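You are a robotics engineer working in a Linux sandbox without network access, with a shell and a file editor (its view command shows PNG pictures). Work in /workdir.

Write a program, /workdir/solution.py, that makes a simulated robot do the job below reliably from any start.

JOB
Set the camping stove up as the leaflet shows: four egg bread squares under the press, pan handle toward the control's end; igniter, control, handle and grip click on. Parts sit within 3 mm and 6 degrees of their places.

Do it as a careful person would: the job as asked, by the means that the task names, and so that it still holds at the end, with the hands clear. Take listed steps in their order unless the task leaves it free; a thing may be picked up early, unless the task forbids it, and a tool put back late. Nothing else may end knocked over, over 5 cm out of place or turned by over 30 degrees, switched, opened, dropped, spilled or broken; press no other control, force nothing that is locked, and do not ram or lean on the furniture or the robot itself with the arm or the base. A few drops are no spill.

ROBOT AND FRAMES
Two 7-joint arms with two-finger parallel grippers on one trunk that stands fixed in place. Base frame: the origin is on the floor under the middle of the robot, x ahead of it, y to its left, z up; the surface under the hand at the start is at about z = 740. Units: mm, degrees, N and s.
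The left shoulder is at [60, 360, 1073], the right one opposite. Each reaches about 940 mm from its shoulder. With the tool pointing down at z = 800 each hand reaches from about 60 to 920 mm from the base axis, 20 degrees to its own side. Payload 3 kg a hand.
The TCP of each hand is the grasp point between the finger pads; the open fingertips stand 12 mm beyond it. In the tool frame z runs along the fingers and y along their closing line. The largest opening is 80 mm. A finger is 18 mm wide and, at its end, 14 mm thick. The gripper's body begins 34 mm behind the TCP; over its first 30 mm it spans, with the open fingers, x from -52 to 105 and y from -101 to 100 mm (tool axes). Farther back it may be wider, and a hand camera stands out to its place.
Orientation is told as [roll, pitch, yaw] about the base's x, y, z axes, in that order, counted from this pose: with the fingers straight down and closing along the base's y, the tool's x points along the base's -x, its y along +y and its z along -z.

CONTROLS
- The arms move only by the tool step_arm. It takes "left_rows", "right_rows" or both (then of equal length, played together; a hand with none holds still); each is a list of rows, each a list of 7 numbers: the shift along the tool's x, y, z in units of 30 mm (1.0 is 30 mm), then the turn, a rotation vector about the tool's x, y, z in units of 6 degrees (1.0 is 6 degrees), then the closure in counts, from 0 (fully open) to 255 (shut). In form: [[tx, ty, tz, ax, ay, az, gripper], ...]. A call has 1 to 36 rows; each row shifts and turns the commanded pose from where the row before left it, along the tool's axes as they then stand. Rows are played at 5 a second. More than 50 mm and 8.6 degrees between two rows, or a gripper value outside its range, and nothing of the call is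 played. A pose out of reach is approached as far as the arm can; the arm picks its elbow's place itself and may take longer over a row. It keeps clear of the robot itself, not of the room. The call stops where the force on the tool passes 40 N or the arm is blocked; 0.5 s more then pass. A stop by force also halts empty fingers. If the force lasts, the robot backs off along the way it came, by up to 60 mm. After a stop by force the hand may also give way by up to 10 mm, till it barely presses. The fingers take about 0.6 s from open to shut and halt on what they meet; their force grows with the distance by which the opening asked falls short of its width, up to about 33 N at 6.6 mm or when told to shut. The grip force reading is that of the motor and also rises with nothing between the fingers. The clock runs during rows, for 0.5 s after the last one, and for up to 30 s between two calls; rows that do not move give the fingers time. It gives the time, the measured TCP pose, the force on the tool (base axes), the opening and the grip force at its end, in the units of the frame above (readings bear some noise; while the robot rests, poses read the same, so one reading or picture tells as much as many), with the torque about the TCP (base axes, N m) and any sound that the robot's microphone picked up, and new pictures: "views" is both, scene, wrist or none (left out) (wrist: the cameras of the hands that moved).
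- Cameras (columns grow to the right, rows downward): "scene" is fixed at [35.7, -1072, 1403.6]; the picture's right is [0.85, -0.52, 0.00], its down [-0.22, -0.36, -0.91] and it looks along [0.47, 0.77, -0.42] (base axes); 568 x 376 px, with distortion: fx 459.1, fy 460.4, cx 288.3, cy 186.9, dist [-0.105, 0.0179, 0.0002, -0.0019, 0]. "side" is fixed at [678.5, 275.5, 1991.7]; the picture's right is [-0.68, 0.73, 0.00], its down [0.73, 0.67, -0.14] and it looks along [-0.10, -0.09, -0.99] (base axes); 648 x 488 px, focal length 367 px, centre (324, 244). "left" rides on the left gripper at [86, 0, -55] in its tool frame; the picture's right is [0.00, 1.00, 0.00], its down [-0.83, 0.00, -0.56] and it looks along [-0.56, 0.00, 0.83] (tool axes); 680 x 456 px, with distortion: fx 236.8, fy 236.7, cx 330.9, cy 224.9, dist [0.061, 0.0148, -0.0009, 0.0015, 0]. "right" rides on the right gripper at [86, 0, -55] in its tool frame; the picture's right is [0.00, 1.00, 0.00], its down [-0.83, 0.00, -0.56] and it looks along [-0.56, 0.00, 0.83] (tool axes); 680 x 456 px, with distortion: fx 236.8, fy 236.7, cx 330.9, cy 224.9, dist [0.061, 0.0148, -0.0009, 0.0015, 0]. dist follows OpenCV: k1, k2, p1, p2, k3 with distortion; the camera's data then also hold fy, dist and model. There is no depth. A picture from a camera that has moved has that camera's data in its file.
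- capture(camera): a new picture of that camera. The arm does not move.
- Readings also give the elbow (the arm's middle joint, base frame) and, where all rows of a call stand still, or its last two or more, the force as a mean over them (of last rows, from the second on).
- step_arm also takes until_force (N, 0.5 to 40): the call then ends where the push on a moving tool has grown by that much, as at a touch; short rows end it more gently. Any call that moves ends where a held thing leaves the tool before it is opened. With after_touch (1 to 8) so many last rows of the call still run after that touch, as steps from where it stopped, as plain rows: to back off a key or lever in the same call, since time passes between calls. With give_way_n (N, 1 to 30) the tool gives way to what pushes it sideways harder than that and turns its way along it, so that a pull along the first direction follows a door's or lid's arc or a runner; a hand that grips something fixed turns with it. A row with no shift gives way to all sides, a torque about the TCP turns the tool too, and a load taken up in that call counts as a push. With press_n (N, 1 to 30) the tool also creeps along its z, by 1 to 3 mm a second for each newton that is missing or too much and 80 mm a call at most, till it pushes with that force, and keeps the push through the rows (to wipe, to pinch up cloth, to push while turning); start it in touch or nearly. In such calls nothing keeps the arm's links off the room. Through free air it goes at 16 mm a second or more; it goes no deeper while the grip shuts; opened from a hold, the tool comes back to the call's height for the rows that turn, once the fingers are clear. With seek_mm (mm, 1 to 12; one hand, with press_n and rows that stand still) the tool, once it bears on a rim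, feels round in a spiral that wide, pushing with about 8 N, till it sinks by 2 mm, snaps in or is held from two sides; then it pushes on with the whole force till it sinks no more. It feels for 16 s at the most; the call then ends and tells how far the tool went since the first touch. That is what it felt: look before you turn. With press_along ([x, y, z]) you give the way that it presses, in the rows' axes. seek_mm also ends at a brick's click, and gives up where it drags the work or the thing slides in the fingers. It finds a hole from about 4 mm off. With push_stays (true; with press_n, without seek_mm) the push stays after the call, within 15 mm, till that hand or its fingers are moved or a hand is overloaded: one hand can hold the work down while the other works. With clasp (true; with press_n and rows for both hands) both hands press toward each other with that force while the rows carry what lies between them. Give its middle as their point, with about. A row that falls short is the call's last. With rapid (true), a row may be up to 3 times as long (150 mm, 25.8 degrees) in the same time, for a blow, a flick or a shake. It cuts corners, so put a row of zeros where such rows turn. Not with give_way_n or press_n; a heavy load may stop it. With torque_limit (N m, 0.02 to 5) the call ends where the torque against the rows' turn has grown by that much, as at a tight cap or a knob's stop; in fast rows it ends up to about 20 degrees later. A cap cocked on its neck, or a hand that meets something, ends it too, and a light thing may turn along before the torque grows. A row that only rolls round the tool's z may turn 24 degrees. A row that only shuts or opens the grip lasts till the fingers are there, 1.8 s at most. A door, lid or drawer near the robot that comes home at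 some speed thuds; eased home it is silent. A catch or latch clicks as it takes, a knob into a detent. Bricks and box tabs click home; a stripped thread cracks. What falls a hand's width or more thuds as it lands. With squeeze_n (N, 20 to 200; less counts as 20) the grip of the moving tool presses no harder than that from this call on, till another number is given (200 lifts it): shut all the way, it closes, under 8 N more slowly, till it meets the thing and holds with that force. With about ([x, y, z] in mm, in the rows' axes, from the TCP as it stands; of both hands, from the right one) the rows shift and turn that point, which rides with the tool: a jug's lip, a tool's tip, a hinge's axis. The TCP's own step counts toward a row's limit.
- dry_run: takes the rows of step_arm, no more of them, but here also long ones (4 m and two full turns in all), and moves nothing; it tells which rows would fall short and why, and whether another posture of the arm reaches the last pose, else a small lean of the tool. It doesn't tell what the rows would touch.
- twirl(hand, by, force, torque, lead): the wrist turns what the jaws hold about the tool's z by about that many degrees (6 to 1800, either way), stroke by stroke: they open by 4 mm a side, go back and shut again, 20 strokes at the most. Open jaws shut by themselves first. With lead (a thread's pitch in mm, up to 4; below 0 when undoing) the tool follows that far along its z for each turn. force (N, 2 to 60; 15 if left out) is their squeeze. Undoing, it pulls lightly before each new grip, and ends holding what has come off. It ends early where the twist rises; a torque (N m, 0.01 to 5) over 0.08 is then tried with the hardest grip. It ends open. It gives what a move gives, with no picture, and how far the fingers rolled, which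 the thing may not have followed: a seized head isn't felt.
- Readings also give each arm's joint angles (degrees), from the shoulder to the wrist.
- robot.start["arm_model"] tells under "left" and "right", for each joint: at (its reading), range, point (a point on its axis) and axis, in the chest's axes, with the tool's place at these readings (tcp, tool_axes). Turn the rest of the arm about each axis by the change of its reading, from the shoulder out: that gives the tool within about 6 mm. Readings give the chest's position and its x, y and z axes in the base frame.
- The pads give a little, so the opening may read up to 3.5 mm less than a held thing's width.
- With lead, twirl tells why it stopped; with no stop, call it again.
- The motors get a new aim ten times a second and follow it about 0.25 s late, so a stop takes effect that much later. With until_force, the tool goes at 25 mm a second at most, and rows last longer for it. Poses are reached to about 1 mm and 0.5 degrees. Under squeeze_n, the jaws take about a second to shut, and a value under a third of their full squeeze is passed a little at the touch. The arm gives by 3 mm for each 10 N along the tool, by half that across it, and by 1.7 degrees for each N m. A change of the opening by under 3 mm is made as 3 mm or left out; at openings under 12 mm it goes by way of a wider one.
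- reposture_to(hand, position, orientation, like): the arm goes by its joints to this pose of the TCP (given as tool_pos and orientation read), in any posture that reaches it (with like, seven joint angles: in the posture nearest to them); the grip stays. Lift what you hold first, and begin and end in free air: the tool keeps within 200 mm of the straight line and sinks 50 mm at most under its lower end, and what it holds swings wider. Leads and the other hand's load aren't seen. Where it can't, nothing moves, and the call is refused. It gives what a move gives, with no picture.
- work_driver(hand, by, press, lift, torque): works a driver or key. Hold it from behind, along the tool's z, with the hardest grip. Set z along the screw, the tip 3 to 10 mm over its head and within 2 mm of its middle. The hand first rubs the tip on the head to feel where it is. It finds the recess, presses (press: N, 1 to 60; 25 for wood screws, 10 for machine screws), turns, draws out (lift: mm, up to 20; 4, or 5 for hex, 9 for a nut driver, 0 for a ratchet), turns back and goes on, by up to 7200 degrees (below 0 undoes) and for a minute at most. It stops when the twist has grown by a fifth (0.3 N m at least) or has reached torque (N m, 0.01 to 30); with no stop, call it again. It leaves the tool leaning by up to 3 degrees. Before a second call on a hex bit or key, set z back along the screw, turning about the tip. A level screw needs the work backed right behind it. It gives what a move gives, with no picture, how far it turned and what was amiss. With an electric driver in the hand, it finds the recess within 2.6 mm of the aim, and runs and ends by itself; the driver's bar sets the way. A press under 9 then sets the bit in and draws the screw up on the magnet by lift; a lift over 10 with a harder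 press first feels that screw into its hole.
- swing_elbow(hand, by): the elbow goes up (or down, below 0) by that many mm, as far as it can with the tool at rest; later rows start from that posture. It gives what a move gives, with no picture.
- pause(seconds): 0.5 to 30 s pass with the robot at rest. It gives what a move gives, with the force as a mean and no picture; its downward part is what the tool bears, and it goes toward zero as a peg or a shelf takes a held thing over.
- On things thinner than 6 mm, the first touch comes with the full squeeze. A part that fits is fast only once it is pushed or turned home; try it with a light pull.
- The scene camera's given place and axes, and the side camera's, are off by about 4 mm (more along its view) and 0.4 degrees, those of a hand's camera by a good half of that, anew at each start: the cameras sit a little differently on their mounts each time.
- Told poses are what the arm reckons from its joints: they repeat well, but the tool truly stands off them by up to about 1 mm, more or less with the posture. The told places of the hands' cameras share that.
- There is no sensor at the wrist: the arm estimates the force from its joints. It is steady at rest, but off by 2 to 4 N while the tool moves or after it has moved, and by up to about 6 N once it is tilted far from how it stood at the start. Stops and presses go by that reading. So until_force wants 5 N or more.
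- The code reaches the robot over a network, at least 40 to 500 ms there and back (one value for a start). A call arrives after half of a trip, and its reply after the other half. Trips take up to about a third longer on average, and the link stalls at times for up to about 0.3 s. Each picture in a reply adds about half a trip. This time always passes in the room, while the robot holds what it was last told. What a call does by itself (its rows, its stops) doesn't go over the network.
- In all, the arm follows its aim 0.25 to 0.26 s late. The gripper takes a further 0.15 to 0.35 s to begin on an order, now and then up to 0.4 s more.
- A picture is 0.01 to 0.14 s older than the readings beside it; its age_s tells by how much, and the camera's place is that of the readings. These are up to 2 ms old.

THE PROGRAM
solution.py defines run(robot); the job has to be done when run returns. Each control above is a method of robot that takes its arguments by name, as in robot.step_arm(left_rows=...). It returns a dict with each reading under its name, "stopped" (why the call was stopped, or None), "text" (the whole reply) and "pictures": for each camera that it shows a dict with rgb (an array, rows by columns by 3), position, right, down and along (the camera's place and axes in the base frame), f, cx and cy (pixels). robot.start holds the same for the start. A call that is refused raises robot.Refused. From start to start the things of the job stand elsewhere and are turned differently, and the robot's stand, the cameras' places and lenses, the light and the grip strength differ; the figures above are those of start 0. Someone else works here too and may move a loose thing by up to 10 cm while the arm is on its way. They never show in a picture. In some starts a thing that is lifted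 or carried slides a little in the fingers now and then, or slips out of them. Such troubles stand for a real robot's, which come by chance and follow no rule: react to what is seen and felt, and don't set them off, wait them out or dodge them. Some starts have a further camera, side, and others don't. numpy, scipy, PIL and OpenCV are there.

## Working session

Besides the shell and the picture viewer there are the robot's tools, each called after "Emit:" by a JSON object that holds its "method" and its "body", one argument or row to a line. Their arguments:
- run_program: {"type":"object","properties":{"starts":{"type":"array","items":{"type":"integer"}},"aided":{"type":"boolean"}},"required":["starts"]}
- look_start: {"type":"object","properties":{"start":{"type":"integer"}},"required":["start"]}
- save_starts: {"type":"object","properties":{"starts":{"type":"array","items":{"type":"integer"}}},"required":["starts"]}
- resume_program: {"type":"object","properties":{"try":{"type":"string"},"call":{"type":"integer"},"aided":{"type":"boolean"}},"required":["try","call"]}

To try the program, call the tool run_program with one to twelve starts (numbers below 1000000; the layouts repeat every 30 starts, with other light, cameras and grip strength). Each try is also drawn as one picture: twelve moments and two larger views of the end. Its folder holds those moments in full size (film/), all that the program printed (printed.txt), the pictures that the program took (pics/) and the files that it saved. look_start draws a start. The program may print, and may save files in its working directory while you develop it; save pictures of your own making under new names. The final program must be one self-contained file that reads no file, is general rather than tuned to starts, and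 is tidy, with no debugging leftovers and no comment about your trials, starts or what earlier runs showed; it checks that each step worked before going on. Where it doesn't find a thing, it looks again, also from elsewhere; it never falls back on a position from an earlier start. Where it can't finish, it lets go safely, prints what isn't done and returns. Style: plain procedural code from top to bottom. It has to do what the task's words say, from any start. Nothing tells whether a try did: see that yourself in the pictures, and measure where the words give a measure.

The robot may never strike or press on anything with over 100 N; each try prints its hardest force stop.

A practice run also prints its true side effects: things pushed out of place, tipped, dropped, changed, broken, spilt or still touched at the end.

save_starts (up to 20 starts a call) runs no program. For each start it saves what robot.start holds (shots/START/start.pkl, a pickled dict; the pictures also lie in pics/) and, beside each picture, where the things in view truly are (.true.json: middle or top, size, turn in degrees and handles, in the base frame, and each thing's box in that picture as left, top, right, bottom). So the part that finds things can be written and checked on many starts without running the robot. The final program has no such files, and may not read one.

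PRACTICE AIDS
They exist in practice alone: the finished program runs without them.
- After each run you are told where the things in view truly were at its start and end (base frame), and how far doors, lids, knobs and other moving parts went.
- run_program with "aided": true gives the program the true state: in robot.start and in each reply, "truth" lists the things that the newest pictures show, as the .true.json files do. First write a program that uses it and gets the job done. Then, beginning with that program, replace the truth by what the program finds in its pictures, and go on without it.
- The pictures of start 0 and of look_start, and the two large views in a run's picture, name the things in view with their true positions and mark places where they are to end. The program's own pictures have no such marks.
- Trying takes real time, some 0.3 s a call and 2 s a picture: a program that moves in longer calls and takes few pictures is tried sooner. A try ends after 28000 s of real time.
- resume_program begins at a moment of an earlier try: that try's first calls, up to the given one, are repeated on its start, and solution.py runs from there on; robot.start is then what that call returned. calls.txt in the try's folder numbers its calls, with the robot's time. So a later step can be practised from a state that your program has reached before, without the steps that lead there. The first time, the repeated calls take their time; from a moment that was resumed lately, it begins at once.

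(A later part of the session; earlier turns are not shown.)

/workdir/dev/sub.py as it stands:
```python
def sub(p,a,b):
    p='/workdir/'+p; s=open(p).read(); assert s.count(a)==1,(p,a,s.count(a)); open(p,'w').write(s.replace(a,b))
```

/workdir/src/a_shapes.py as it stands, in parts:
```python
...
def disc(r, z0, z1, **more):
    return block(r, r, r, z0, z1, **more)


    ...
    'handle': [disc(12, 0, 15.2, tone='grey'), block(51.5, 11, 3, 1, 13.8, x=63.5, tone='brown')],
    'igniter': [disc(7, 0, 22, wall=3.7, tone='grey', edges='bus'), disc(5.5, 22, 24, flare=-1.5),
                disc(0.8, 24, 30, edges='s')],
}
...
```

```bash
cd /workdir && cat src/f_survey.py src/g_job.py
```

```text
# ---------------------------------------------------------------- keeping track of the things

# Where the hands look from (x, y, z, yaw, pitch): first the whole table, then from other sides.
OUTLOOKS = dict(left=[(560, 330, 1010, 0, 18), (740, 330, 1000, 0, 10), (720, 90, 1000, 0, 12), (540, 90, 1010, 0, 16)],
                right=[(560, -280, 1010, 0, 18), (740, -280, 1000, 0, 10), (620, -400, 1010, 0, 12)])
SECOND_OUTLOOKS = dict(left=[(420, 330, 980, 0, 0), (640, 60, 990, -100, 5), (760, 200, 990, -150, 10)],
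                       right=[(420, -120, 980, 0, 0), (620, -120, 990, 100, 5), (780, -200, 970, 30, 5)])

# The leaflet's steps: on what each part is centred, and its place in that thing's frame.
CELLS = [(x * 37.5, y * 37.5, 3.6) for x in (-1, 1) for y in (-1, 1)]
SEATS = {'igniter': ('stove', (-30, -40, 62)), 'control': ('stove', (88, -55, 59)), 'bowl': ('stove', (-30, 0, 58)),
         'base': ('stove', (-30, 0, 62)), 'ring': ('stove', (-30, 0, 80)), 'cover': ('stove', (-30, 0, 86)),
         'stand': ('stove', (-30, 0, 61)), 'pan': ('stove', (-30, 0, 108)), 'handle': ('pan', (100, 0, 23.3)),
         **{f'bread {k + 1}': ('pan', cell) for k, cell in enumerate(CELLS)},
         'press': ('pan', (0, 0, 21.5)), 'grip': ('press', (0, 0, 21))}
PALE = ('igniter', 'base')
CONVINCING = 0.32


def seat(name):
    """Where a part belongs, by the present place of what carries it."""
    carrier, place = SEATS[name]
    return (W['things'][carrier] if carrier in W['fitted'] else seat(carrier)) @ flat(*place)


def besides(name):
    return [thing for thing in W['things'].items() if thing[0] != name]


def read_mark(view, T):
    """The control's pose, turned so that its y axis runs along the white mark; None if that doesn't show."""
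    across, along = np.arange(-3.5, 3.6, 0.25), np.arange(5, 11.6, 0.5)
    strip = np.stack(np.broadcast_arrays(across, along[:, None], height('control')), -1)
    turned = [T @ flat(0, 0, 0, yaw) for yaw in range(0, 360, 5)]
    lines = [sample(view['soft'], project(view, carry(M, strip[:, 14:15]))).min(2).mean() for M in turned]
    T, ground = turned[np.argmax(lines)], np.median(lines)
    for _ in range(3):
        bright = sample(view['soft'], project(view, carry(T, strip)), cv2.INTER_CUBIC).min(2)
        peak = bright.max(1, keepdims=True)
        if peak.min() < 1.25 * ground or not in_sight(view, carry(T, strip[:, 14])).all():
            return None
        weight = np.maximum(bright - (0.7 * ground + 0.3 * peak), 0)
        slope, shift = np.polyfit(along, weight @ across / weight.sum(1), 1)
        T = T @ flat(0, 0, 0, -np.degrees(np.arctan(slope)))
    return T if abs(shift) < 2.5 and abs(slope) < 0.02 else None


def pin_contrast(view, T):
    """How plainly the view shows the igniter's thin pin where the pose T has it."""
    eye = view['at'][:3, 3]
    axis = carry(T, np.arange(26, 29.6, 0.5)[:, None] * UP)
    across = unit(np.cross(T[:3, 2], axis[0] - eye))
    shown = in_sight(view, axis) & ~hidden(axis, eye, [('igniter', T)])
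    strip = axis[:, None] + np.arange(-3.25, 3.3, 0.25)[:, None] * across
    profile = (np.log(sample(view['soft'], project(view, strip)) + 1) * shown[:, None, None]).mean(0)
    left, middle, right = profile[:-16], profile[8:-8], profile[16:]
    return (np.linalg.norm(middle - (left + right) / 2, axis=1) - np.linalg.norm(left - right, axis=1) / 2).max()


def oriented(name, T, views):
    """The pose T with what the outline doesn't tell: where the control's mark and the igniter's pin point."""
    views = best_views(views, T)
    if name == 'control':
        return next((M for M in (read_mark(view, T) for view in views) if M is not None), T)
    if name == 'igniter' and tilt(T) > 45:
        reverse = T @ pose(24 * UP, turn([180, 0, 0]))
        return reverse if sum(pin_contrast(view, reverse) - pin_contrast(view, T) for view in views) > 0.03 else T
    return T


def yellow_top(T, view):
    """Whether the view shows a bread's colour at T; the ribs and walls of the pan can pass for its edges."""
    add_tones(view)
    top = carry(T, loop(SHAPES['bread'][0], height('bread'), 5, 4)[0])
    top = top[in_sight(view, top)]
    return len(top) < 5 or sample(view['tones']['yellow'], project(view, top)[None]).mean() > 0.15


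def measure(name, T, views, slack=6.0, others=None):
    """The pose of a thing that rests at about T, or None if the views don't show it there."""
    turns = 0 if not PERIOD[kind(name)] and tilt(T) < 45 else min(12, 60 * slack / radius(name))
    T, support = fit(name, T, views, (slack, slack, 0, 0, 0, turns), others=besides(name) if others is None else others)
    if support < (0.18 if name == 'igniter' else CONVINCING) or (kind(name) == 'bread' and not yellow_top(T, views[0])):
        return None
    return oriented(name, T, views)


def update(name, T):
    """Notes a thing's new pose; the parts that it carries go with it."""
    change = T @ inverse(W['things'][name])
    for part in W['fitted']:
        if part in SEATS and SEATS[part][0] == name:
            update(part, change @ W['things'][part])
    W['things'][name] = T


def look_round(outlooks):
    views = []
    for hand, places in outlooks.items():
        get_ready(hand, 80)
        for x, y, z, yaw, pitch in places:
            travel(hand, pose((x, y, z), attitude(yaw, pitch)))
            views.append(look(hand))
            add_tones(views[-1])
    return views


def floors(part):
    """The levels on which a loose part may lie, each with the map cells that it covers."""
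    near = (MAP[..., 0] > 300) & (MAP[..., 1] > W['things'].get('stove', np.eye(4))[1, 3] - 470)
    yield TABLE, open_table(W['walls'], W['things'].items()) & near
    vacant = open_table(0 * W['walls'], [thing for thing in W['things'].items() if kind(thing[0]) == part])
    for name, level in (('pan', 3.6), ('press', 5.3), ('stove', 57.8)):
        if name in W['fitted'] and not (name == 'stove' and part in PALE):
            yield W['things'][name][2, 3] + level, vacant & (relief(name, W['things'][name]) > 0)


def find_parts(views):
    """Finds the stove and all loose parts in the views, and returns the names of those that it misses."""
    things = W['things']
    for part in SHAPES:
        names = [name for name in ('stove', *SEATS) if kind(name) == part and name not in things]
        for floor, allowed in floors(part) if names else ():
            for T in locate(part, views, allowed, list(things.items()), len(names), floor) if names else ():
                things[names.pop(0)] = oriented(part, T, views)
    return [name for name in ('stove', *SEATS) if name not in things]


def search_plate(name, views):
    """Seeks a grey part on the stove's grey plate, by its edges alone."""
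    stove, others = W['things']['stove'], besides(name)
    attitudes = [np.eye(4)] + [flat(0, 0, 0, yaw) @ LYING for yaw in (0, 45, 90, 135) if name == 'igniter']
    best, best_support = None, 0.25
    for x, y, A in itertools.product(np.linspace(-93, 93, 8), np.linspace(-60, 60, 6), attitudes):
        guess = stove @ flat(x, y, 62.3 if np.hypot(x + 30, y) < 49 else 57.8) @ A
        T, support = fit(name, guess, best_views(views, guess, 3), (14, 14, 0, 0, 0, 0.3 * tilt(A)), others=others)
        body = carry(T, hull(name))
        if support > best_support and not any(inside(thing, carry(inverse(at), body), -1).any() for thing, at in others):
            best, best_support = T, support
    if best is not None:
        W['things'][name] = oriented(name, best, views)


def survey():
    """Looks over the table and maps it anew, with a second round of looks if a part doesn't show."""
    views = look_round(OUTLOOKS)
    if 'walls' not in W:
        W['room'] = W['walls'] = map_walls(views)
    if 'stove' in W['fitted']:
        found = locate('stove', views, W['walls'] <= TABLE, [])
        if found:
            update('stove', found[0])
    W['things'] = {name: T for name, T in W['things'].items() if name in W['fitted']}
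    if find_parts(views):
        W['room'] = np.maximum(W['walls'], map_clutter(views, W['walls'], W['things'].items()))
        views += look_round(SECOND_OUTLOOKS)
        for name in find_parts(views):
            if name in PALE and 'stove' in W['things']:
                search_plate(name, views)
    W['room'] = np.maximum(W['walls'], map_clutter(views, W['walls'], W['things'].items()))
    if 'stove' in W['things'] and not W['fitted']:
        W['fitted'].append('stove')


def begin(robot):
    start = robot.start
    W.clear()
    W.update(robot=robot, last=start, lens={}, closure=dict.fromkeys(SIDE, 0), clicked=False, load=None, unsure=True,
             things={}, fitted=[], room=np.full(MAP.shape[:2], TABLE, np.float32))
    W['shoulder'] = {hand: np.add(start['chest position'], start['arm_model'][hand]['point'][0]) for hand in SIDE}
    for hand in SIDE:
        calibrate(hand, start['pictures'][hand], tool(hand), opening(hand))
# ---------------------------------------------------------------- handling one part

HOVER = 50 * UP
SOCKETS = CLICKS + ('base', 'ring', 'cover')


def approach(name, hand, at_tool, T):
    """Hovers over at_tool and returns the pose of the part, which was at T, as seen from there."""
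    travel(hand, moved(at_tool, HOVER))
    seen = measure(name, T, [look(hand)])
    if seen is None:
        raise RuntimeError('it is no longer where it was')
    return seen


def lower(hand, at_tool, force=7):
    """Goes down to at_tool, feeling its way at the end, and returns how far short of it the tool is."""
    above = tool(hand)[2, 3] - at_tool[2, 3]
    move(hand, moved(at_tool, above * UP), moved(at_tool, min(above, 28) * UP), pace=14)
    move(hand, at_tool, pace=4, until_force=force)
    return tool(hand)[2, 3] - at_tool[2, 3]


def downward(hand, inward=0.19):
    """The way to press, in the tool's axes. The arm yields outward under load; inward makes up for that."""
    radial = unit((tool(hand)[:3, 3] - W['shoulder'][hand]) * [1, 1, 0])
    return (unit(-UP - inward * radial) @ tool(hand)[:3, :3]).tolist()


def rise(hand, by=HOVER):
    move(hand, moved(tool(hand), by), pace=14)


def squeeze(hand):
    return W['last'][hand + '_grasp_force']


def pinch_softly(hand, width):
    """Closes on a bread just until the jaws feel it.

    They drive on hard when they rest a millimetre off the opening asked, so that is kept to where they are.
    """
    for gap in width - vec(0, 0.3, 0.9, 1.6, 2.5, 3.5):
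        set_gap(hand, width + 4)
        set_gap(hand, gap)
        if opening(hand) < gap - 0.7:
            set_gap(hand, opening(hand))
        rest(hand, 2)
        if squeeze(hand) > 1:
            return


def close_on(name, hand, at_tool, gap):
    if lower(hand, at_tool) > 2.5:
        raise RuntimeError('the fingers met something on their way down')
    if kind(name) == 'bread':
        pinch_softly(hand, gap)
    else:
        set_gap(hand, 0)
    if not 0.5 * gap < opening(hand) < gap + 8 or squeeze(hand) < 0.5:
        raise RuntimeError('the jaws did not close on it')


def take(name, step):
    """Grips a part and lifts it. W['load'] then tells how it sits in the hand."""
    hand, gap = step['hand'], step['gap']
    get_ready(hand, gap + OPEN_BY)
    source = approach(name, hand, step['source'] @ step['take'], step['source'])
    if apart(source, step['source']) > 4 or np.linalg.norm((source - step['source'])[:3, :3]) > 0.3:
        W['things'][name] = source
        return False
    close_on(name, hand, source @ step['take'], gap)
    off = (inverse(tool(hand)) @ source - inverse(step['take']))[:3, 3] * [1, 0, 1]
    W['load'] = dict(hand=hand, name=name, held=moved(inverse(step['hold']), off), gap=opening(hand),
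                     taken_at=tool(hand))
    del W['things'][name]
    rise(hand)
    return True


def check_load(view):
    """Makes sure that the part is still in the hand, and measures how it sits there."""
    load = W['load']
    name, T, at_tool = load['name'], view['tool'] @ load['held'], view['tool']
    wide = radius(name) > 40
    swing = (6, 6, 5) if wide else (0, 0, 0)
    firm, firm_support = fit(name, T, [view], (4 if wide else 2, 1.2, 1.0, *swing), at_tool)
    slid, slid_support = fit(name, T, [view], (12, 1.2, 12, swing[0], 14, swing[2]), at_tool, tries=1500)
    if opening(load['hand']) < 0.5 * load['gap'] or (squeeze(load['hand']) < 0.45 and firm_support < CONVINCING):
        W['load'] = None
        raise RuntimeError('it is no longer in the hand')
    if slid_support > firm_support + 0.15:
        T = slid
    elif firm_support > CONVINCING and wide and name != 'handle':
        T = firm
    if name == 'control':
        T = oriented(name, T, [view])
    load['held'] = inverse(at_tool) @ T
    return T


def carry_to(target):
    """Carries the load to just over target and returns what the hand's camera sees there."""
    load = W['load']
    travel(load['hand'], moved(target @ inverse(load['held']), HOVER), carry(load['held'], hull(load['name'], 8)))
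    view = look(load['hand'])
    check_load(view)
    return view


def set_level(target):
    """The tool's pose that puts the load at target; a round part keeps the turn that it has."""
    load = W['load']
    if not PERIOD[kind(load['name'])] and load['name'] != 'control':
        now = inverse(target) @ tool(load['hand']) @ load['held']
        target = target @ flat(0, 0, 0, heading(now[:3, 0]))
    return target @ inverse(load['held'])


def release(at, gap=None):
    load, W['load'] = W['load'], None
    W['things'][load['name']] = at
    set_gap(load['hand'], gap or load['gap'] + 1.6 * LOOSE_BY)
    rise(load['hand'])


def set_down(target):
    """Sets the load down in the open."""
    name, hand = W['load']['name'], W['load']['hand']
    carry_to(target)
    lower(hand, moved(set_level(target), -(0.5 if kind(name) == 'bread' else 4) * UP), 5)
    release(target)
    seen = measure(name, target, [look(hand)], 12)
    if seen is None:
        raise RuntimeError('it did not stay where it was set down')
    W['things'][name] = seen


def drag(name, step):
    """Draws a part that is out of the jaws' reach nearer, with a fingertip on its top."""
    hand, T = step['hand'], W['things'][name]
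    back = -20 * step['start'][:3, 2]
    get_ready(hand, step['gap'])
    seen = W['things'][name] = approach(name, hand, moved(step['start'], back), T)
    if apart(seen, T) > 2:
        return
    start = moved(step['start'], (seen - T)[:3, 3])
    if lower(hand, moved(start, back + 2 * UP)) > 2:
        raise RuntimeError('the fingers met something on their way down')
    move(hand, moved(start, 2 * UP), moved(start, -3 * UP), pace=3, until_force=6)
    strokes = int(np.linalg.norm(step['shift']) / 3)
    stroke = np.r_[step['shift'] @ tool(hand)[:3, :3] / 30 / strokes, 0, 0, 0]
    send(hand, [np.zeros(6)] * 6 + [stroke] * strokes, press_n=4 if kind(name) == 'bread' else 7,
         press_along=downward(hand, 0))
    move(hand, moved(tool(hand), 3 * UP + back), moved(tool(hand), HOVER + back), pace=10)
    seen = measure(name, moved(seen, step['shift']), [look(hand)], 15)
    if seen is None:
        raise RuntimeError('it did not follow the fingers')
    W['things'][name] = seen
```

```bash
cd /workdir && cat src/h_main.py dev/hook.py dev/build.py dev/lg.py
```

```text
# ---------------------------------------------------------------- fitting a part

def sight_carrier(name, view):
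    """Measures anew the thing on which a part is centred."""
    carrier, load = SEATS[name][0], W['load']
    others = besides(carrier) + ([(name, view['tool'] @ load['held'])] if load else [])
    for slack in (2.5, 10):
        T = measure(carrier, W['things'][carrier], [view], slack, others)
        if T is not None:
            return update(carrier, T)
    raise RuntimeError(f'the {carrier} is no longer where it was')


def hold_pan_down(hand, at_tool):
    """The other hand leans on the pan, which the push on its tab would tip."""
    spot = brace(hand, at_tool, obstacles(W['things']))
    if spot is None:
        raise RuntimeError('the other hand has no room to hold the pan')
    set_gap(partner(hand), 0)
    travel(partner(hand), moved(spot, HOVER))
    if lower(partner(hand), moved(spot, -2 * UP), 6) > 8:
        raise RuntimeError('the other hand did not reach the floor of the pan')
    rest(partner(hand), 6, press_n=20, press_along=downward(partner(hand)), push_stays=True)


def push_home(name, hand, at_tool):
    """Lowers a part into its socket, feeling for it if need be, and presses until it clicks if it should."""
    W['clicked'] = False
    if lower(hand, moved(at_tool, -2 * UP), 6) > 5.3:
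        rest(hand, 3, press_n=12, press_along=downward(hand, 0), seek_mm=5)
    if tool(hand)[2, 3] - at_tool[2, 3] > 3.3 and not W['clicked']:
        raise RuntimeError('it did not go into its place')
    for force in (10, 15, 20, 25, 30) if name in CLICKS else ():
        if not W['clicked']:
            rest(hand, 6, press_n=force, press_along=downward(hand))
    if name in CLICKS and not W['clicked']:
        raise RuntimeError('it did not click')


def misfit(name):
    """A part's shift from its seat, in the seat's axes, and its turn."""
    miss = inverse(seat(name)) @ W['things'][name]
    period = 360 if name == 'control' else PERIOD[kind(name)]
    return miss[:2, 3], wrap(heading(miss[:3, 0]), period) if period else 0.0


def rise_over(T, hand):
    """Takes the camera straight above T, from where the errors of a part's edges cancel."""
    leans = [T[:3, :3] @ attitude(yaw, 20) for yaw in (-90, 90)]
    poses = np.array([pose(T[:3, 3] + 230 * UP - R @ LENS, R) for R in leans])
    cost = np.linalg.norm(poses - tool(hand), axis=(1, 2)) + 1000 * (posture(hand, poses)[0] < 5)
    travel(hand, poses[np.argmin(cost)])


def inspect(name, hand):
    """Measures a part that has been let go of, and what it is centred on."""
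    if name in ('pan', 'press'):
        rise_over(W['things'][name], hand)
    view = look(hand)
    sight_carrier(name, view)
    seen = measure(name, W['things'][name], [view])
    if seen is None:
        raise RuntimeError('it is not where it was put')
    update(name, seen)


def reseat(name, aim):
    """Lifts a part by a hair, sets it down at aim and returns the hand that did it."""
    step = plan(name, W['things'], aim)
    if step is None or not step['final']:
        raise RuntimeError('no hand can get at it')
    hand, start = step['hand'], step['source'] @ step['take']
    if not PERIOD[name]:
        aim = pose(aim[:3, 3], W['things'][name][:3, :3])
    turned = variants(name, aim)
    aim = turned[np.argmin(np.linalg.norm(turned - step['source'], axis=(1, 2)))]
    get_ready(hand, step['gap'] + OPEN_BY)
    travel(hand, moved(start, HOVER))
    close_on(name, hand, start, step['gap'])
    move(hand, moved(start, 6 * UP), moved(aim @ step['take'], 6 * UP), pace=2)
    move(hand, moved(aim @ step['take'], -1.5 * UP), pace=2, until_force=6)
    set_gap(hand, opening(hand) + 1.6 * LOOSE_BY)
    update(name, aim @ inverse(step['source']) @ W['things'][name])
    rise(hand)
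    return hand


def nudge(name, hand, outward):
    """Pushes a bread out to its place with one pad, while the other finger hangs outside the pan."""
    place = seat(name)
    along = place[:3, :3] @ outward
    near_face = (carry(inverse(place) @ W['things'][name], hull(name)) @ outward).min()
    end = place[:3, 3] + (40 - SHAPES['bread'][0]['a']) * along + 19 * UP
    poses = np.array([pose(end, attitude(heading(along) + yaw, pitch)) for yaw in (-90, 90) for pitch in (0, 10, -10)])
    joints, links, body, _ = rooms(hand, poses, obstacles(W['things']), finger_points(80, 80)).T
    cost = np.linalg.norm(poses[:, :3, :3] - tool(hand)[:3, :3], axis=(1, 2)) + 30 * poses[:, 2, 2]
    cost[(joints < 2) | (links < 0) | (body < 5)] = np.inf
    if not np.isfinite(cost).any():
        raise RuntimeError('the hand has no room to push it into place')
    end = poses[np.argmin(cost)]
    start = moved(end, (near_face + SHAPES['bread'][0]['a'] - 3) * along)
    set_gap(hand, 80)
    travel(hand, moved(start, HOVER))
    if lower(hand, start, 5) > 2:
        raise RuntimeError('the fingers met something on their way down')
    move(hand, end, pace=1.5)
    move(hand, moved(end, -3 * along), moved(end, HOVER - 3 * along), pace=10)
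    W['things'][name] = moved(W['things'][name], ((place - W['things'][name])[:3, 3] @ along) * along)
    inspect(name, hand)


def square_bread(name, hand):
    for _ in range(4):
        shift, angle = misfit(name)
        outward = np.sign(SEATS[name][1][:2])
        axis = np.argmin(shift * outward)
        if (shift * outward)[axis] > -1.3 and abs(angle) < 3:
            return
        nudge(name, hand, np.eye(3)[axis] * outward[axis])


def sits_within(name, slack, twist):
    shift, angle = misfit(name)
    return np.linalg.norm(shift) < slack and abs(angle) < twist


def square_up(name, slack, twist):
    """Sets a part down anew while it sits off its place, each time allowing for the last miss."""
    allowance = np.zeros(3)
    for attempt in range(3):
        if sits_within(name, slack + 0.2 * attempt, twist * (1 + 0.2 * attempt)):
            return
        inspect(name, reseat(name, seat(name) @ flat(*allowance[:2], 0, allowance[2])))
        allowance -= 0.7 * np.hstack(misfit(name))


def install(name, step):
    """Puts the load in its place, lets go and tells whether it sits well."""
    hand, part = step['hand'], kind(name)
    offset = inverse(seat(name)) @ step['target']
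    if part == 'bread':
        # A finger doesn't fit between a bread in its place and the wall, so it is set down short of it.
        closing = np.abs((offset @ step['hold'])[:3, 1]).round()
        offset = moved(offset, -4.5 * closing * np.sign(SEATS[name][1]))
    sight_carrier(name, carry_to(seat(name) @ offset))
    at_tool = set_level(seat(name) @ offset)
    if part == 'handle':
        hold_pan_down(hand, at_tool)
        view = look(hand)
        check_load(view)
        sight_carrier(name, view)
        at_tool = set_level(seat(name) @ offset)
    if part in SOCKETS:
        push_home(name, hand, at_tool)
    elif lower(hand, moved(at_tool, -(0.3 if part == 'bread' else 3) * UP), 5) > 7:
        raise RuntimeError('it met something on its way down')
    release(seat(name) @ offset, WIDTH[part] + 4.5 if part == 'bread' else None)
    if part in CLICKS:
        W['fitted'].append(name)
    if part == 'handle':
        rise(partner(hand))
        park(partner(hand))
    if part in ('handle', 'grip'):
        # The push may have shifted what it went onto; the long handle also needs the pan well in line.
        inspect(SEATS[name][0], hand)
        square_up(SEATS[name][0], *dict(handle=(1.2, 0.6), grip=(1.8, 3))[name])
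    if part in CLICKS:
        return
    inspect(name, hand)
    if part == 'bread':
        square_bread(name, hand)
    elif part not in SOCKETS and sits_within(name, 6, 10):
        square_up(name, *dict(press=(1.4, 2), pan=(2, 2)).get(name, (1.9, 3.5)))
    if sits_within(name, 2.6, 5):
        W['fitted'].append(name)


# ---------------------------------------------------------------- the job

def pick_bread(name):
    """Gives the name of the next bread to the loose one that is easiest to fetch."""
    things = W['things']
    loose = [other for other in things if kind(other) == 'bread' and other not in W['fitted']]
    steps = [plan(other, things, seat(name)) for other in loose]
    inside_pan = [things[other][2, 3] > TABLE + 80 for other in loose]
    if loose:
        best = loose[np.argmin([(step['cost'] if step else 999) - 1000 * there for step, there in zip(steps, inside_pan)])]
        T = things.pop(best)
        if name in things:
            things[best] = things[name]
        things[name] = T


def advance(name):
    """Makes the next move with a part and tells whether it is in its place."""
    if name in W['fitted']:
        return True
    if kind(name) == 'bread':
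        pick_bread(name)
    if name not in W['things'] or 'stove' not in W['fitted']:
        raise RuntimeError('it is nowhere to be seen')
    if not shift_part(name):
        raise RuntimeError('no hand can get at it')
    return name in W['fitted']


def shift_part(name, avoid=None):
    """Makes the best move with a part: to its place, to a layover or just nearer. False if there is none."""
    step = plan(name, W['things'], seat(name), avoid)
    if step is None:
        step = plan_drag(name, W['things']) if W['things'][name][2, 3] < TABLE + 20 else None
        if step is not None:
            drag(name, step)
    elif take(name, step):
        if step['final']:
            install(name, step)
        else:
            set_down(step['target'])
    return step is not None


def make_way(_):
    """Moves a part into the open that the growing stove would shut in; tells whether none is left."""
    later = dict(W['things'])
    finished = {name: seat(name) for name in SEATS}
    for name in SEATS:
        if name in later and name not in W['fitted'] and kind(name) in ('handle', 'bread', 'press', 'grip'):
            step = plan(name, later, seat(name))
            if (step is None or not step['final']) and shift_part(name, obstacles(finished)):
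                return False
        later[name] = finished[name]
    return True


def let_go():
    """Lifts both hands clear, and sets what one still holds back down where it was taken."""
    load = W['load']
    for hand in SIDE:
        if tool(hand)[2, 3] < 960:
            if not load or load['hand'] != hand:
                set_gap(hand, opening(hand) + 1.6 * LOOSE_BY)
            rise(hand, min(960 - tool(hand)[2, 3], 50) * UP)
    if load and W['load']:
        hand = load['hand']
        park(partner(hand))
        travel(hand, moved(load['taken_at'], HOVER), carry(load['held'], hull(load['name'], 8)))
        lower(hand, load['taken_at'], 5)
        release(load['taken_at'] @ load['held'])


def persist(action, name, moves):
    """Repeats an action until it is done. After any trouble the hands let go and the table is mapped anew."""
    for _ in range(moves):
        try:
            if W['unsure']:
                let_go()
                survey()
                W['unsure'] = False
            if action(name):
                return True
        except RuntimeError as trouble:
            print(f'{name}: {trouble}')
            W['unsure'] = True
    return False


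def withdraw(_):
    for hand in SIDE:
        set_gap(hand, 80) if tool(hand)[2, 3] > 950 else None
        park(hand)
    return True


def run(robot):
    begin(robot)
    for name in SEATS:
        if name in ('bowl', 'stand'):
            persist(make_way, 'making way', 12)
        if not persist(advance, name, 12):
            break
    persist(withdraw, 'withdrawing', 3)
    left = [name for name in SEATS if name not in W['fitted']]
    print('Not done: ' + ', '.join(left) if left else 'The stove is set up.')
# ---- dev logging
import sys,pickle,time,traceback
np.set_printoptions(suppress=True,precision=1,linewidth=200)
_LOG=open('log.txt','w',buffering=1); _N=[0]
_NAMES={'camping stove':'stove','drip bowl':'bowl','burner base':'base','flame ring':'ring','flame cover':'cover','pot stand':'stand','griddle pan':'pan','egg bread square':'bread','bread press':'press','igniter':'igniter','gas control':'control','griddle handle':'handle','press grip':'grip'}
_print=print
def print(*a): _print(*a); log('PRINT',*a)
def log(*a): _print(f"{W.get('last',{}).get('t',0):6.1f}",*a,file=_LOG)
def _true(name,T=None):
    tr=W['last'].get('truth') or []
    if isinstance(tr,dict): tr=tr['things']
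    c=[t for t in tr if _NAMES.get(t['name'])==kind(name)]
    if not c: return ''
    if T is None: return str([(t['centre'],t['yaw'],t['tilt'],t['foot_top_z']) for t in c])
    m=carry(T,vec(*{'stove':(0,7,0),'pan':(16.5,0,0),'handle':(51.5,0,0),'igniter':(0,0,12)}.get(name,(0,0,0))))
    t=min(c,key=lambda t:np.linalg.norm(m[:2]-t['centre'][:2])); per=360 if name=='control' else PERIOD[kind(name)]
    return f"| err {m[:2]-t['centre'][:2]} z {T[2,3]-t['foot_top_z'][0]:.1f} yaw {wrap(heading(T[:3,0])-t['yaw'],per) if per else 0:.1f} truetilt {t['tilt']}"
def _p(T): return f"{T[:3,3]} y{heading(T[:3,0]):.1f} t{tilt(T):.1f}"
def _wrap(name,after):
    f=globals()[name]
    def g(*a,**k):
        r=f(*a,**k); after(r,*a,**k); return r
    globals()[name]=g
_send=send
def send(hand,rows,**o):
    try: return _send(hand,rows,**o)
    finally:
        r=W['last']
        if o or r['stopped'] or r.get('heard') or len(rows)==1: log('   ',hand[0],len(rows),{k:v for k,v in o.items() if k!='press_along'} or '',r[hand+'_tool_pos'],'F',r[hand+'_force'],'gap',r[hand+'_finger_gap'],r[hand+'_grasp_force'],f"el{np.linalg.norm(r[hand+'_elbow']-posture(hand,tool(hand)[None])[2][0,-1]):.0f}",r.get('heard') or '',str(r['stopped'] or '')[:110])
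def _look(v,hand):
    _N[0]+=1; v['n']=_N[0]; pickle.dump(dict({k:v[k] for k in('f','fy','cx','cy','dist','at','tool','hand')},jpg=cv2.imencode('.jpg',v['rgb'],[1,95])[1],gap=opening(hand),things=dict(W['things']),load=W['load'],truth=W['last'].get('truth')),open(f'v{_N[0]:03d}.pkl','wb'))
_wrap('look',_look)
def _fit(r,name,T,views,span,*a,**k):
    if not _SURV[0]: log('  fit',name,'v',[v.get('n') for v in views],f's={r[1]:.2f}','d',r[0][:3,3]-T[:3,3],Rotation.from_matrix(r[0][:3,:3]@T[:3,:3].T).as_rotvec(degrees=True),_true(name,r[0]))
_wrap('fit',_fit)
_wrap('inspect',lambda r,name,hand: log('MISFIT',name,*np.round(np.hstack(misfit(name)),1)))
_cl=check_load
def check_load(view):
    ld=W['load']; before=ld['held'].copy(); log('  load',ld['name'],'prior',_true(ld['name'],view['tool']@before),'gap',opening(ld['hand'])); return _cl(view)
def _plan(r,name,things,*a,**k):
    if things is W['things']: log('PLAN',name,r and (r['hand'],'final' if r['final'] else 'layover',f"c{r['cost']:.1f}",'take',state_of(r['hand'],r['source']@r['take']),'put',state_of(r['hand'],r['target']@r['hold'])))
_wrap('plan',_plan)
_wrap('plan_drag',lambda r,name,things: log('DRAG',name,r and (r['hand'],state_of(r['hand'],r['start']),r['shift'])))
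_le=lift_elbow
def lift_elbow(hand):
    el=lambda: round(np.linalg.norm(W['last'][hand+'_elbow']-posture(hand,tool(hand)[None])[2][0,-1])); a=el(); y=W['last'][hand+'_elbow'][1]; _le(hand)
    if a>35: log('REPOSTURE',hand,a,el(),'y',y,tool(hand)[:3,3].round(),W['last']['stopped'] or '')
_wrap('oriented',lambda r,n,T,vs: n=='igniter' and tilt(T)>45 and log('   pin','same' if r is T else 'FLIPPED',[(round(float(pin_contrast(v,r)),2),round(float(pin_contrast(v,r@pose(24*UP,turn([180,0,0])))),2)) for v in best_views(vs,T)]))
_S=[0]
def _survey(r):
    _S[0]+=1
    log('SURVEY missing',[n for n in SEATS if n not in W['things']],'; '.join(f'{n} {T[:2,3].round()}' for n,T in W['things'].items() if n not in W['fitted'][1:]))
    pickle.dump({k:W[k] for k in('room','walls','things','fitted','lens','shoulder')},open(f'w{_N[0]:03d}.pkl','wb'))
_wrap('survey',_survey)
_sv=survey
def survey():
    if _S[0]>=MAX_SURVEYS: raise SystemError('too many surveys')
    _SURV[0]=1
    try: _sv()
    finally: _SURV[0]=0
_SURV=[0]
MAX_SURVEYS=4
if 'run' in globals():
    _run=run
    def run(robot):
        t0=time.time()
        try: _run(robot)
        except SystemError: print('gave up (dev limit)')
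        except Exception: log(traceback.format_exc()); raise
        finally: log('END real',round(time.time()-t0),'cpu',round(time.process_time()))
import glob,sys
parts=[open(f).read().strip('\n') for f in sorted(glob.glob('/workdir/src/[a-z]_*.py'))]
text='\n\n\n'.join(parts)+'\n'
for extra in sys.argv[1:]: text+='\n\n'+open(extra).read()
open('/workdir/solution.py','w').write(text); compile(text,'solution.py','exec'); print(len(text.splitlines()),'lines')
import sys,glob,re
r,_,st=sys.argv[1].partition('_'); f=glob.glob(f'/workdir/runs/{int(r):03d}_start{st or "*"}/log.txt')[0]; a=float(sys.argv[2]) if len(sys.argv)>2 else 0; b=float(sys.argv[3]) if len(sys.argv)>3 else 1e9; pat=sys.argv[4] if len(sys.argv)>4 else ''
for l in open(f):
    try: t=float(l.split()[0])
    except Exception: print(l.rstrip()); continue
    if not a<=t<=b or not re.search(pat,l): continue
    if not pat and (re.search(r'^\s*\S+\s+[lr] 1  \[',l) and re.search(r' 0\.[0-3] el',l) or 'REPOSTURE' in l): continue
    l=re.sub(r'stopped in row (\d+) \((left|right) hand\): the force on the tool changed.*','TOUCH',l)
    l=re.sub(r"array|'|until_force|truetilt|\(|\)|,",'',l); l=re.sub(r'-?0\. ','0 ',l); l=re.sub(r' +',' ',l).replace('[ ','[').replace(' ]',']').replace('-0.]','0]').replace('[0 0 0.]','0').replace('[0 0 0]','0')
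    if 'SURVEY' in l and len(sys.argv)<6: l=l[:l.index(']')+1]
    print(l.strip()[:210])
```

```bash
cd /workdir && cat dev/sub.py && python3 - <<'E'
exec(open('dev/sub.py').read())
sub('src/a_shapes.py',"""[disc(7, 0, 22, wall=3.7, tone='grey', edges='bus'), disc(5.5, 22, 24, flare=-1.5),
                disc(0.8, 24, 30, edges='s')],""","""[disc(7, 0, 22, wall=3.8, tone='grey', edges='tbus'), disc(5.05, 22, 24.1, flare=-1.95),
                disc(0.95, 24.1, 30, edges='s')],""")
E
python3 dev/build.py dev/hook.py; nproc; free -g
```

```text
def sub(p,a,b):
    p='/workdir/'+p; s=open(p).read(); assert s.count(a)==1,(p,a,s.count(a)); open(p,'w').write(s.replace(a,b))
1788 lines
2
               total        used        free      shared  buff/cache   available
Mem:               3           0           3           0           0           3
Swap:              0           0           0
```

Emit:
{"method": "run_program", "body": {
  "starts": [1,0],
  "aided": true
}}

```text
start 1: the program ran to its end; ended at 996 s after 496 calls; force stops 0; side effects: none; picture: runs/030_start1/film.png
truly, at the start (base frame, mm): camping stove middle [641.0, -40.0, 778.0], turned -90.0 degrees; drip bowl middle [463.0, 401.0, 747.0], turned 14.0 degrees; burner base middle [546.0, -285.0, 751.0], turned -77.0 degrees; flame ring middle [390.0, -220.0, 745.0], turned -130.0 degrees; flame cover middle [786.0, -394.0, 747.0], turned 81.0 degrees; pot stand middle [894.0, 412.0, 763.0], turned -130.0 degrees; griddle pan middle [618.0, 193.0, 756.0], turned 4.0 degrees; egg bread square middle [787.0, 62.0, 749.0], turned -87.0 degrees; egg bread square middle [790.0, -33.0, 749.0], turned 45.0 degrees; egg bread square middle [632.0, -304.0, 749.0],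 turned -89.0 degrees; egg bread square middle [713.0, -289.0, 749.0], turned -84.0 degrees; bread press middle [823.0, 204.0, 757.0], turned -91.0 degrees; igniter middle [450.0, -25.0, 747.0], turned -151.0 degrees; gas control middle [407.0, -119.0, 750.0], turned 45.0 degrees; griddle handle middle [666.0, -201.0, 748.0], turned 7.0 degrees; press grip middle [712.0, -387.0, 753.0], turned 111.0 degrees
truly, at the end (base frame, mm): camping stove middle [640.0, -40.0, 778.0], turned -91.0 degrees; drip bowl middle [634.0, -9.0, 805.0], turned -80.0 degrees; burner base middle [634.0, -9.0, 813.0], turned -48.0 degrees; flame ring middle [635.0, -10.0, 825.0], turned 168.0 degrees; flame cover middle [634.0, -9.0, 833.0], turned -25.0 degrees; pot stand middle [635.0, -10.0, 824.0], turned -1.0 degrees; griddle pan middle [633.0, -26.0, 864.0], turned -91.0 degrees; egg bread square middle [672.0, -47.0, 861.0], turned 0.0 degrees; egg bread square middle [671.0, 29.0, 861.0], turned -1.0 degrees; egg bread square middle [594.0, -46.0, 861.0], turned -90.0 degrees; egg bread square middle [598.0, 29.0, 861.0], turned -91.0 degrees; bread press middle [633.0, -9.0, 887.0], turned -1.0 degrees; igniter middle [594.0, -9.0, 814.0], turned 47.0 degrees; gas control middle [576.0, -127.0, 809.0], turned -89.0 degrees; griddle handle middle [632.0, -161.0, 878.0], turned -90.0 degrees; press grip middle [633.0, -9.0, 905.0], turned 20.0 degrees
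The stove is set up.

start 0: the program ran to its end; ended at 964 s after 526 calls; force stops 0; side effects: none; picture: runs/030_start0/film.png
truly, at the start (base frame, mm): camping stove middle [602.0, 65.0, 778.0], turned 179.0 degrees; drip bowl middle [574.0, 537.0, 747.0], turned -92.0 degrees; burner base middle [627.0, -206.0, 751.0], turned 85.0 degrees; flame ring middle [591.0, -105.0, 745.0], turned -22.0 degrees; flame cover middle [770.0, -264.0, 747.0], turned 65.0 degrees; pot stand middle [854.0, 519.0, 763.0], turned -160.0 degrees; griddle pan middle [508.0, 315.0, 756.0], turned 10.0 degrees; egg bread square middle [706.0, 320.0, 749.0], turned -178.0 degrees; egg bread square middle [773.0, 121.0, 749.0], turned -127.0 degrees; egg bread square middle [778.0, 25.0, 749.0], turned -80.0 degrees; egg bread square middle [752.0, -153.0, 749.0], turned -91.0 degrees; bread press middle [911.0, 309.0, 757.0], turned -170.0 degrees; igniter middle [389.0, -196.0, 747.0], turned -2.0 degrees; gas control middle [773.0, -58.0, 750.0], turned -67.0 degrees; griddle handle middle [441.0, -125.0, 748.0], turned 91.0 degrees; press grip middle [934.0, -266.0, 753.0], turned -136.0 degrees
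truly, at the end (base frame, mm): camping stove middle [604.0, 64.0, 778.0], turned 179.0 degrees; drip bowl middle [633.0, 70.0, 805.0], turned -153.0 degrees; burner base middle [634.0, 70.0, 813.0], turned 9.0 degrees; flame ring middle [634.0, 70.0, 825.0], turned -8.0 degrees; flame cover middle [635.0, 70.0, 833.0], turned 79.0 degrees; pot stand middle [633.0, 71.0, 824.0], turned -91.0 degrees; griddle pan middle [618.0, 70.0, 864.0], turned 178.0 degrees; egg bread square middle [672.0, 31.0, 861.0], turned 88.0 degrees; egg bread square middle [596.0, 108.0, 861.0], turned 179.0 degrees; egg bread square middle [778.0, 26.0, 749.0], turned -80.0 degrees; egg bread square middle [675.0, 107.0, 861.0], turned 88.0 degrees; bread press middle [911.0, 309.0, 757.0], turned -170.0 degrees; igniter middle [635.0, 110.0, 814.0], turned 12.0 degrees; gas control middle [517.0, 128.0, 809.0], turned 178.0 degrees; griddle handle middle [483.0, 74.0, 878.0], turned 179.0 degrees; press grip middle [873.0, -254.0, 754.0], turned -109.0 degrees
making way: it is no longer in the hand
making way: it did not follow the fingers
bread 3: no hand can get at it
bread 3: the pan is no longer where it was
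gave up (dev limit)
```

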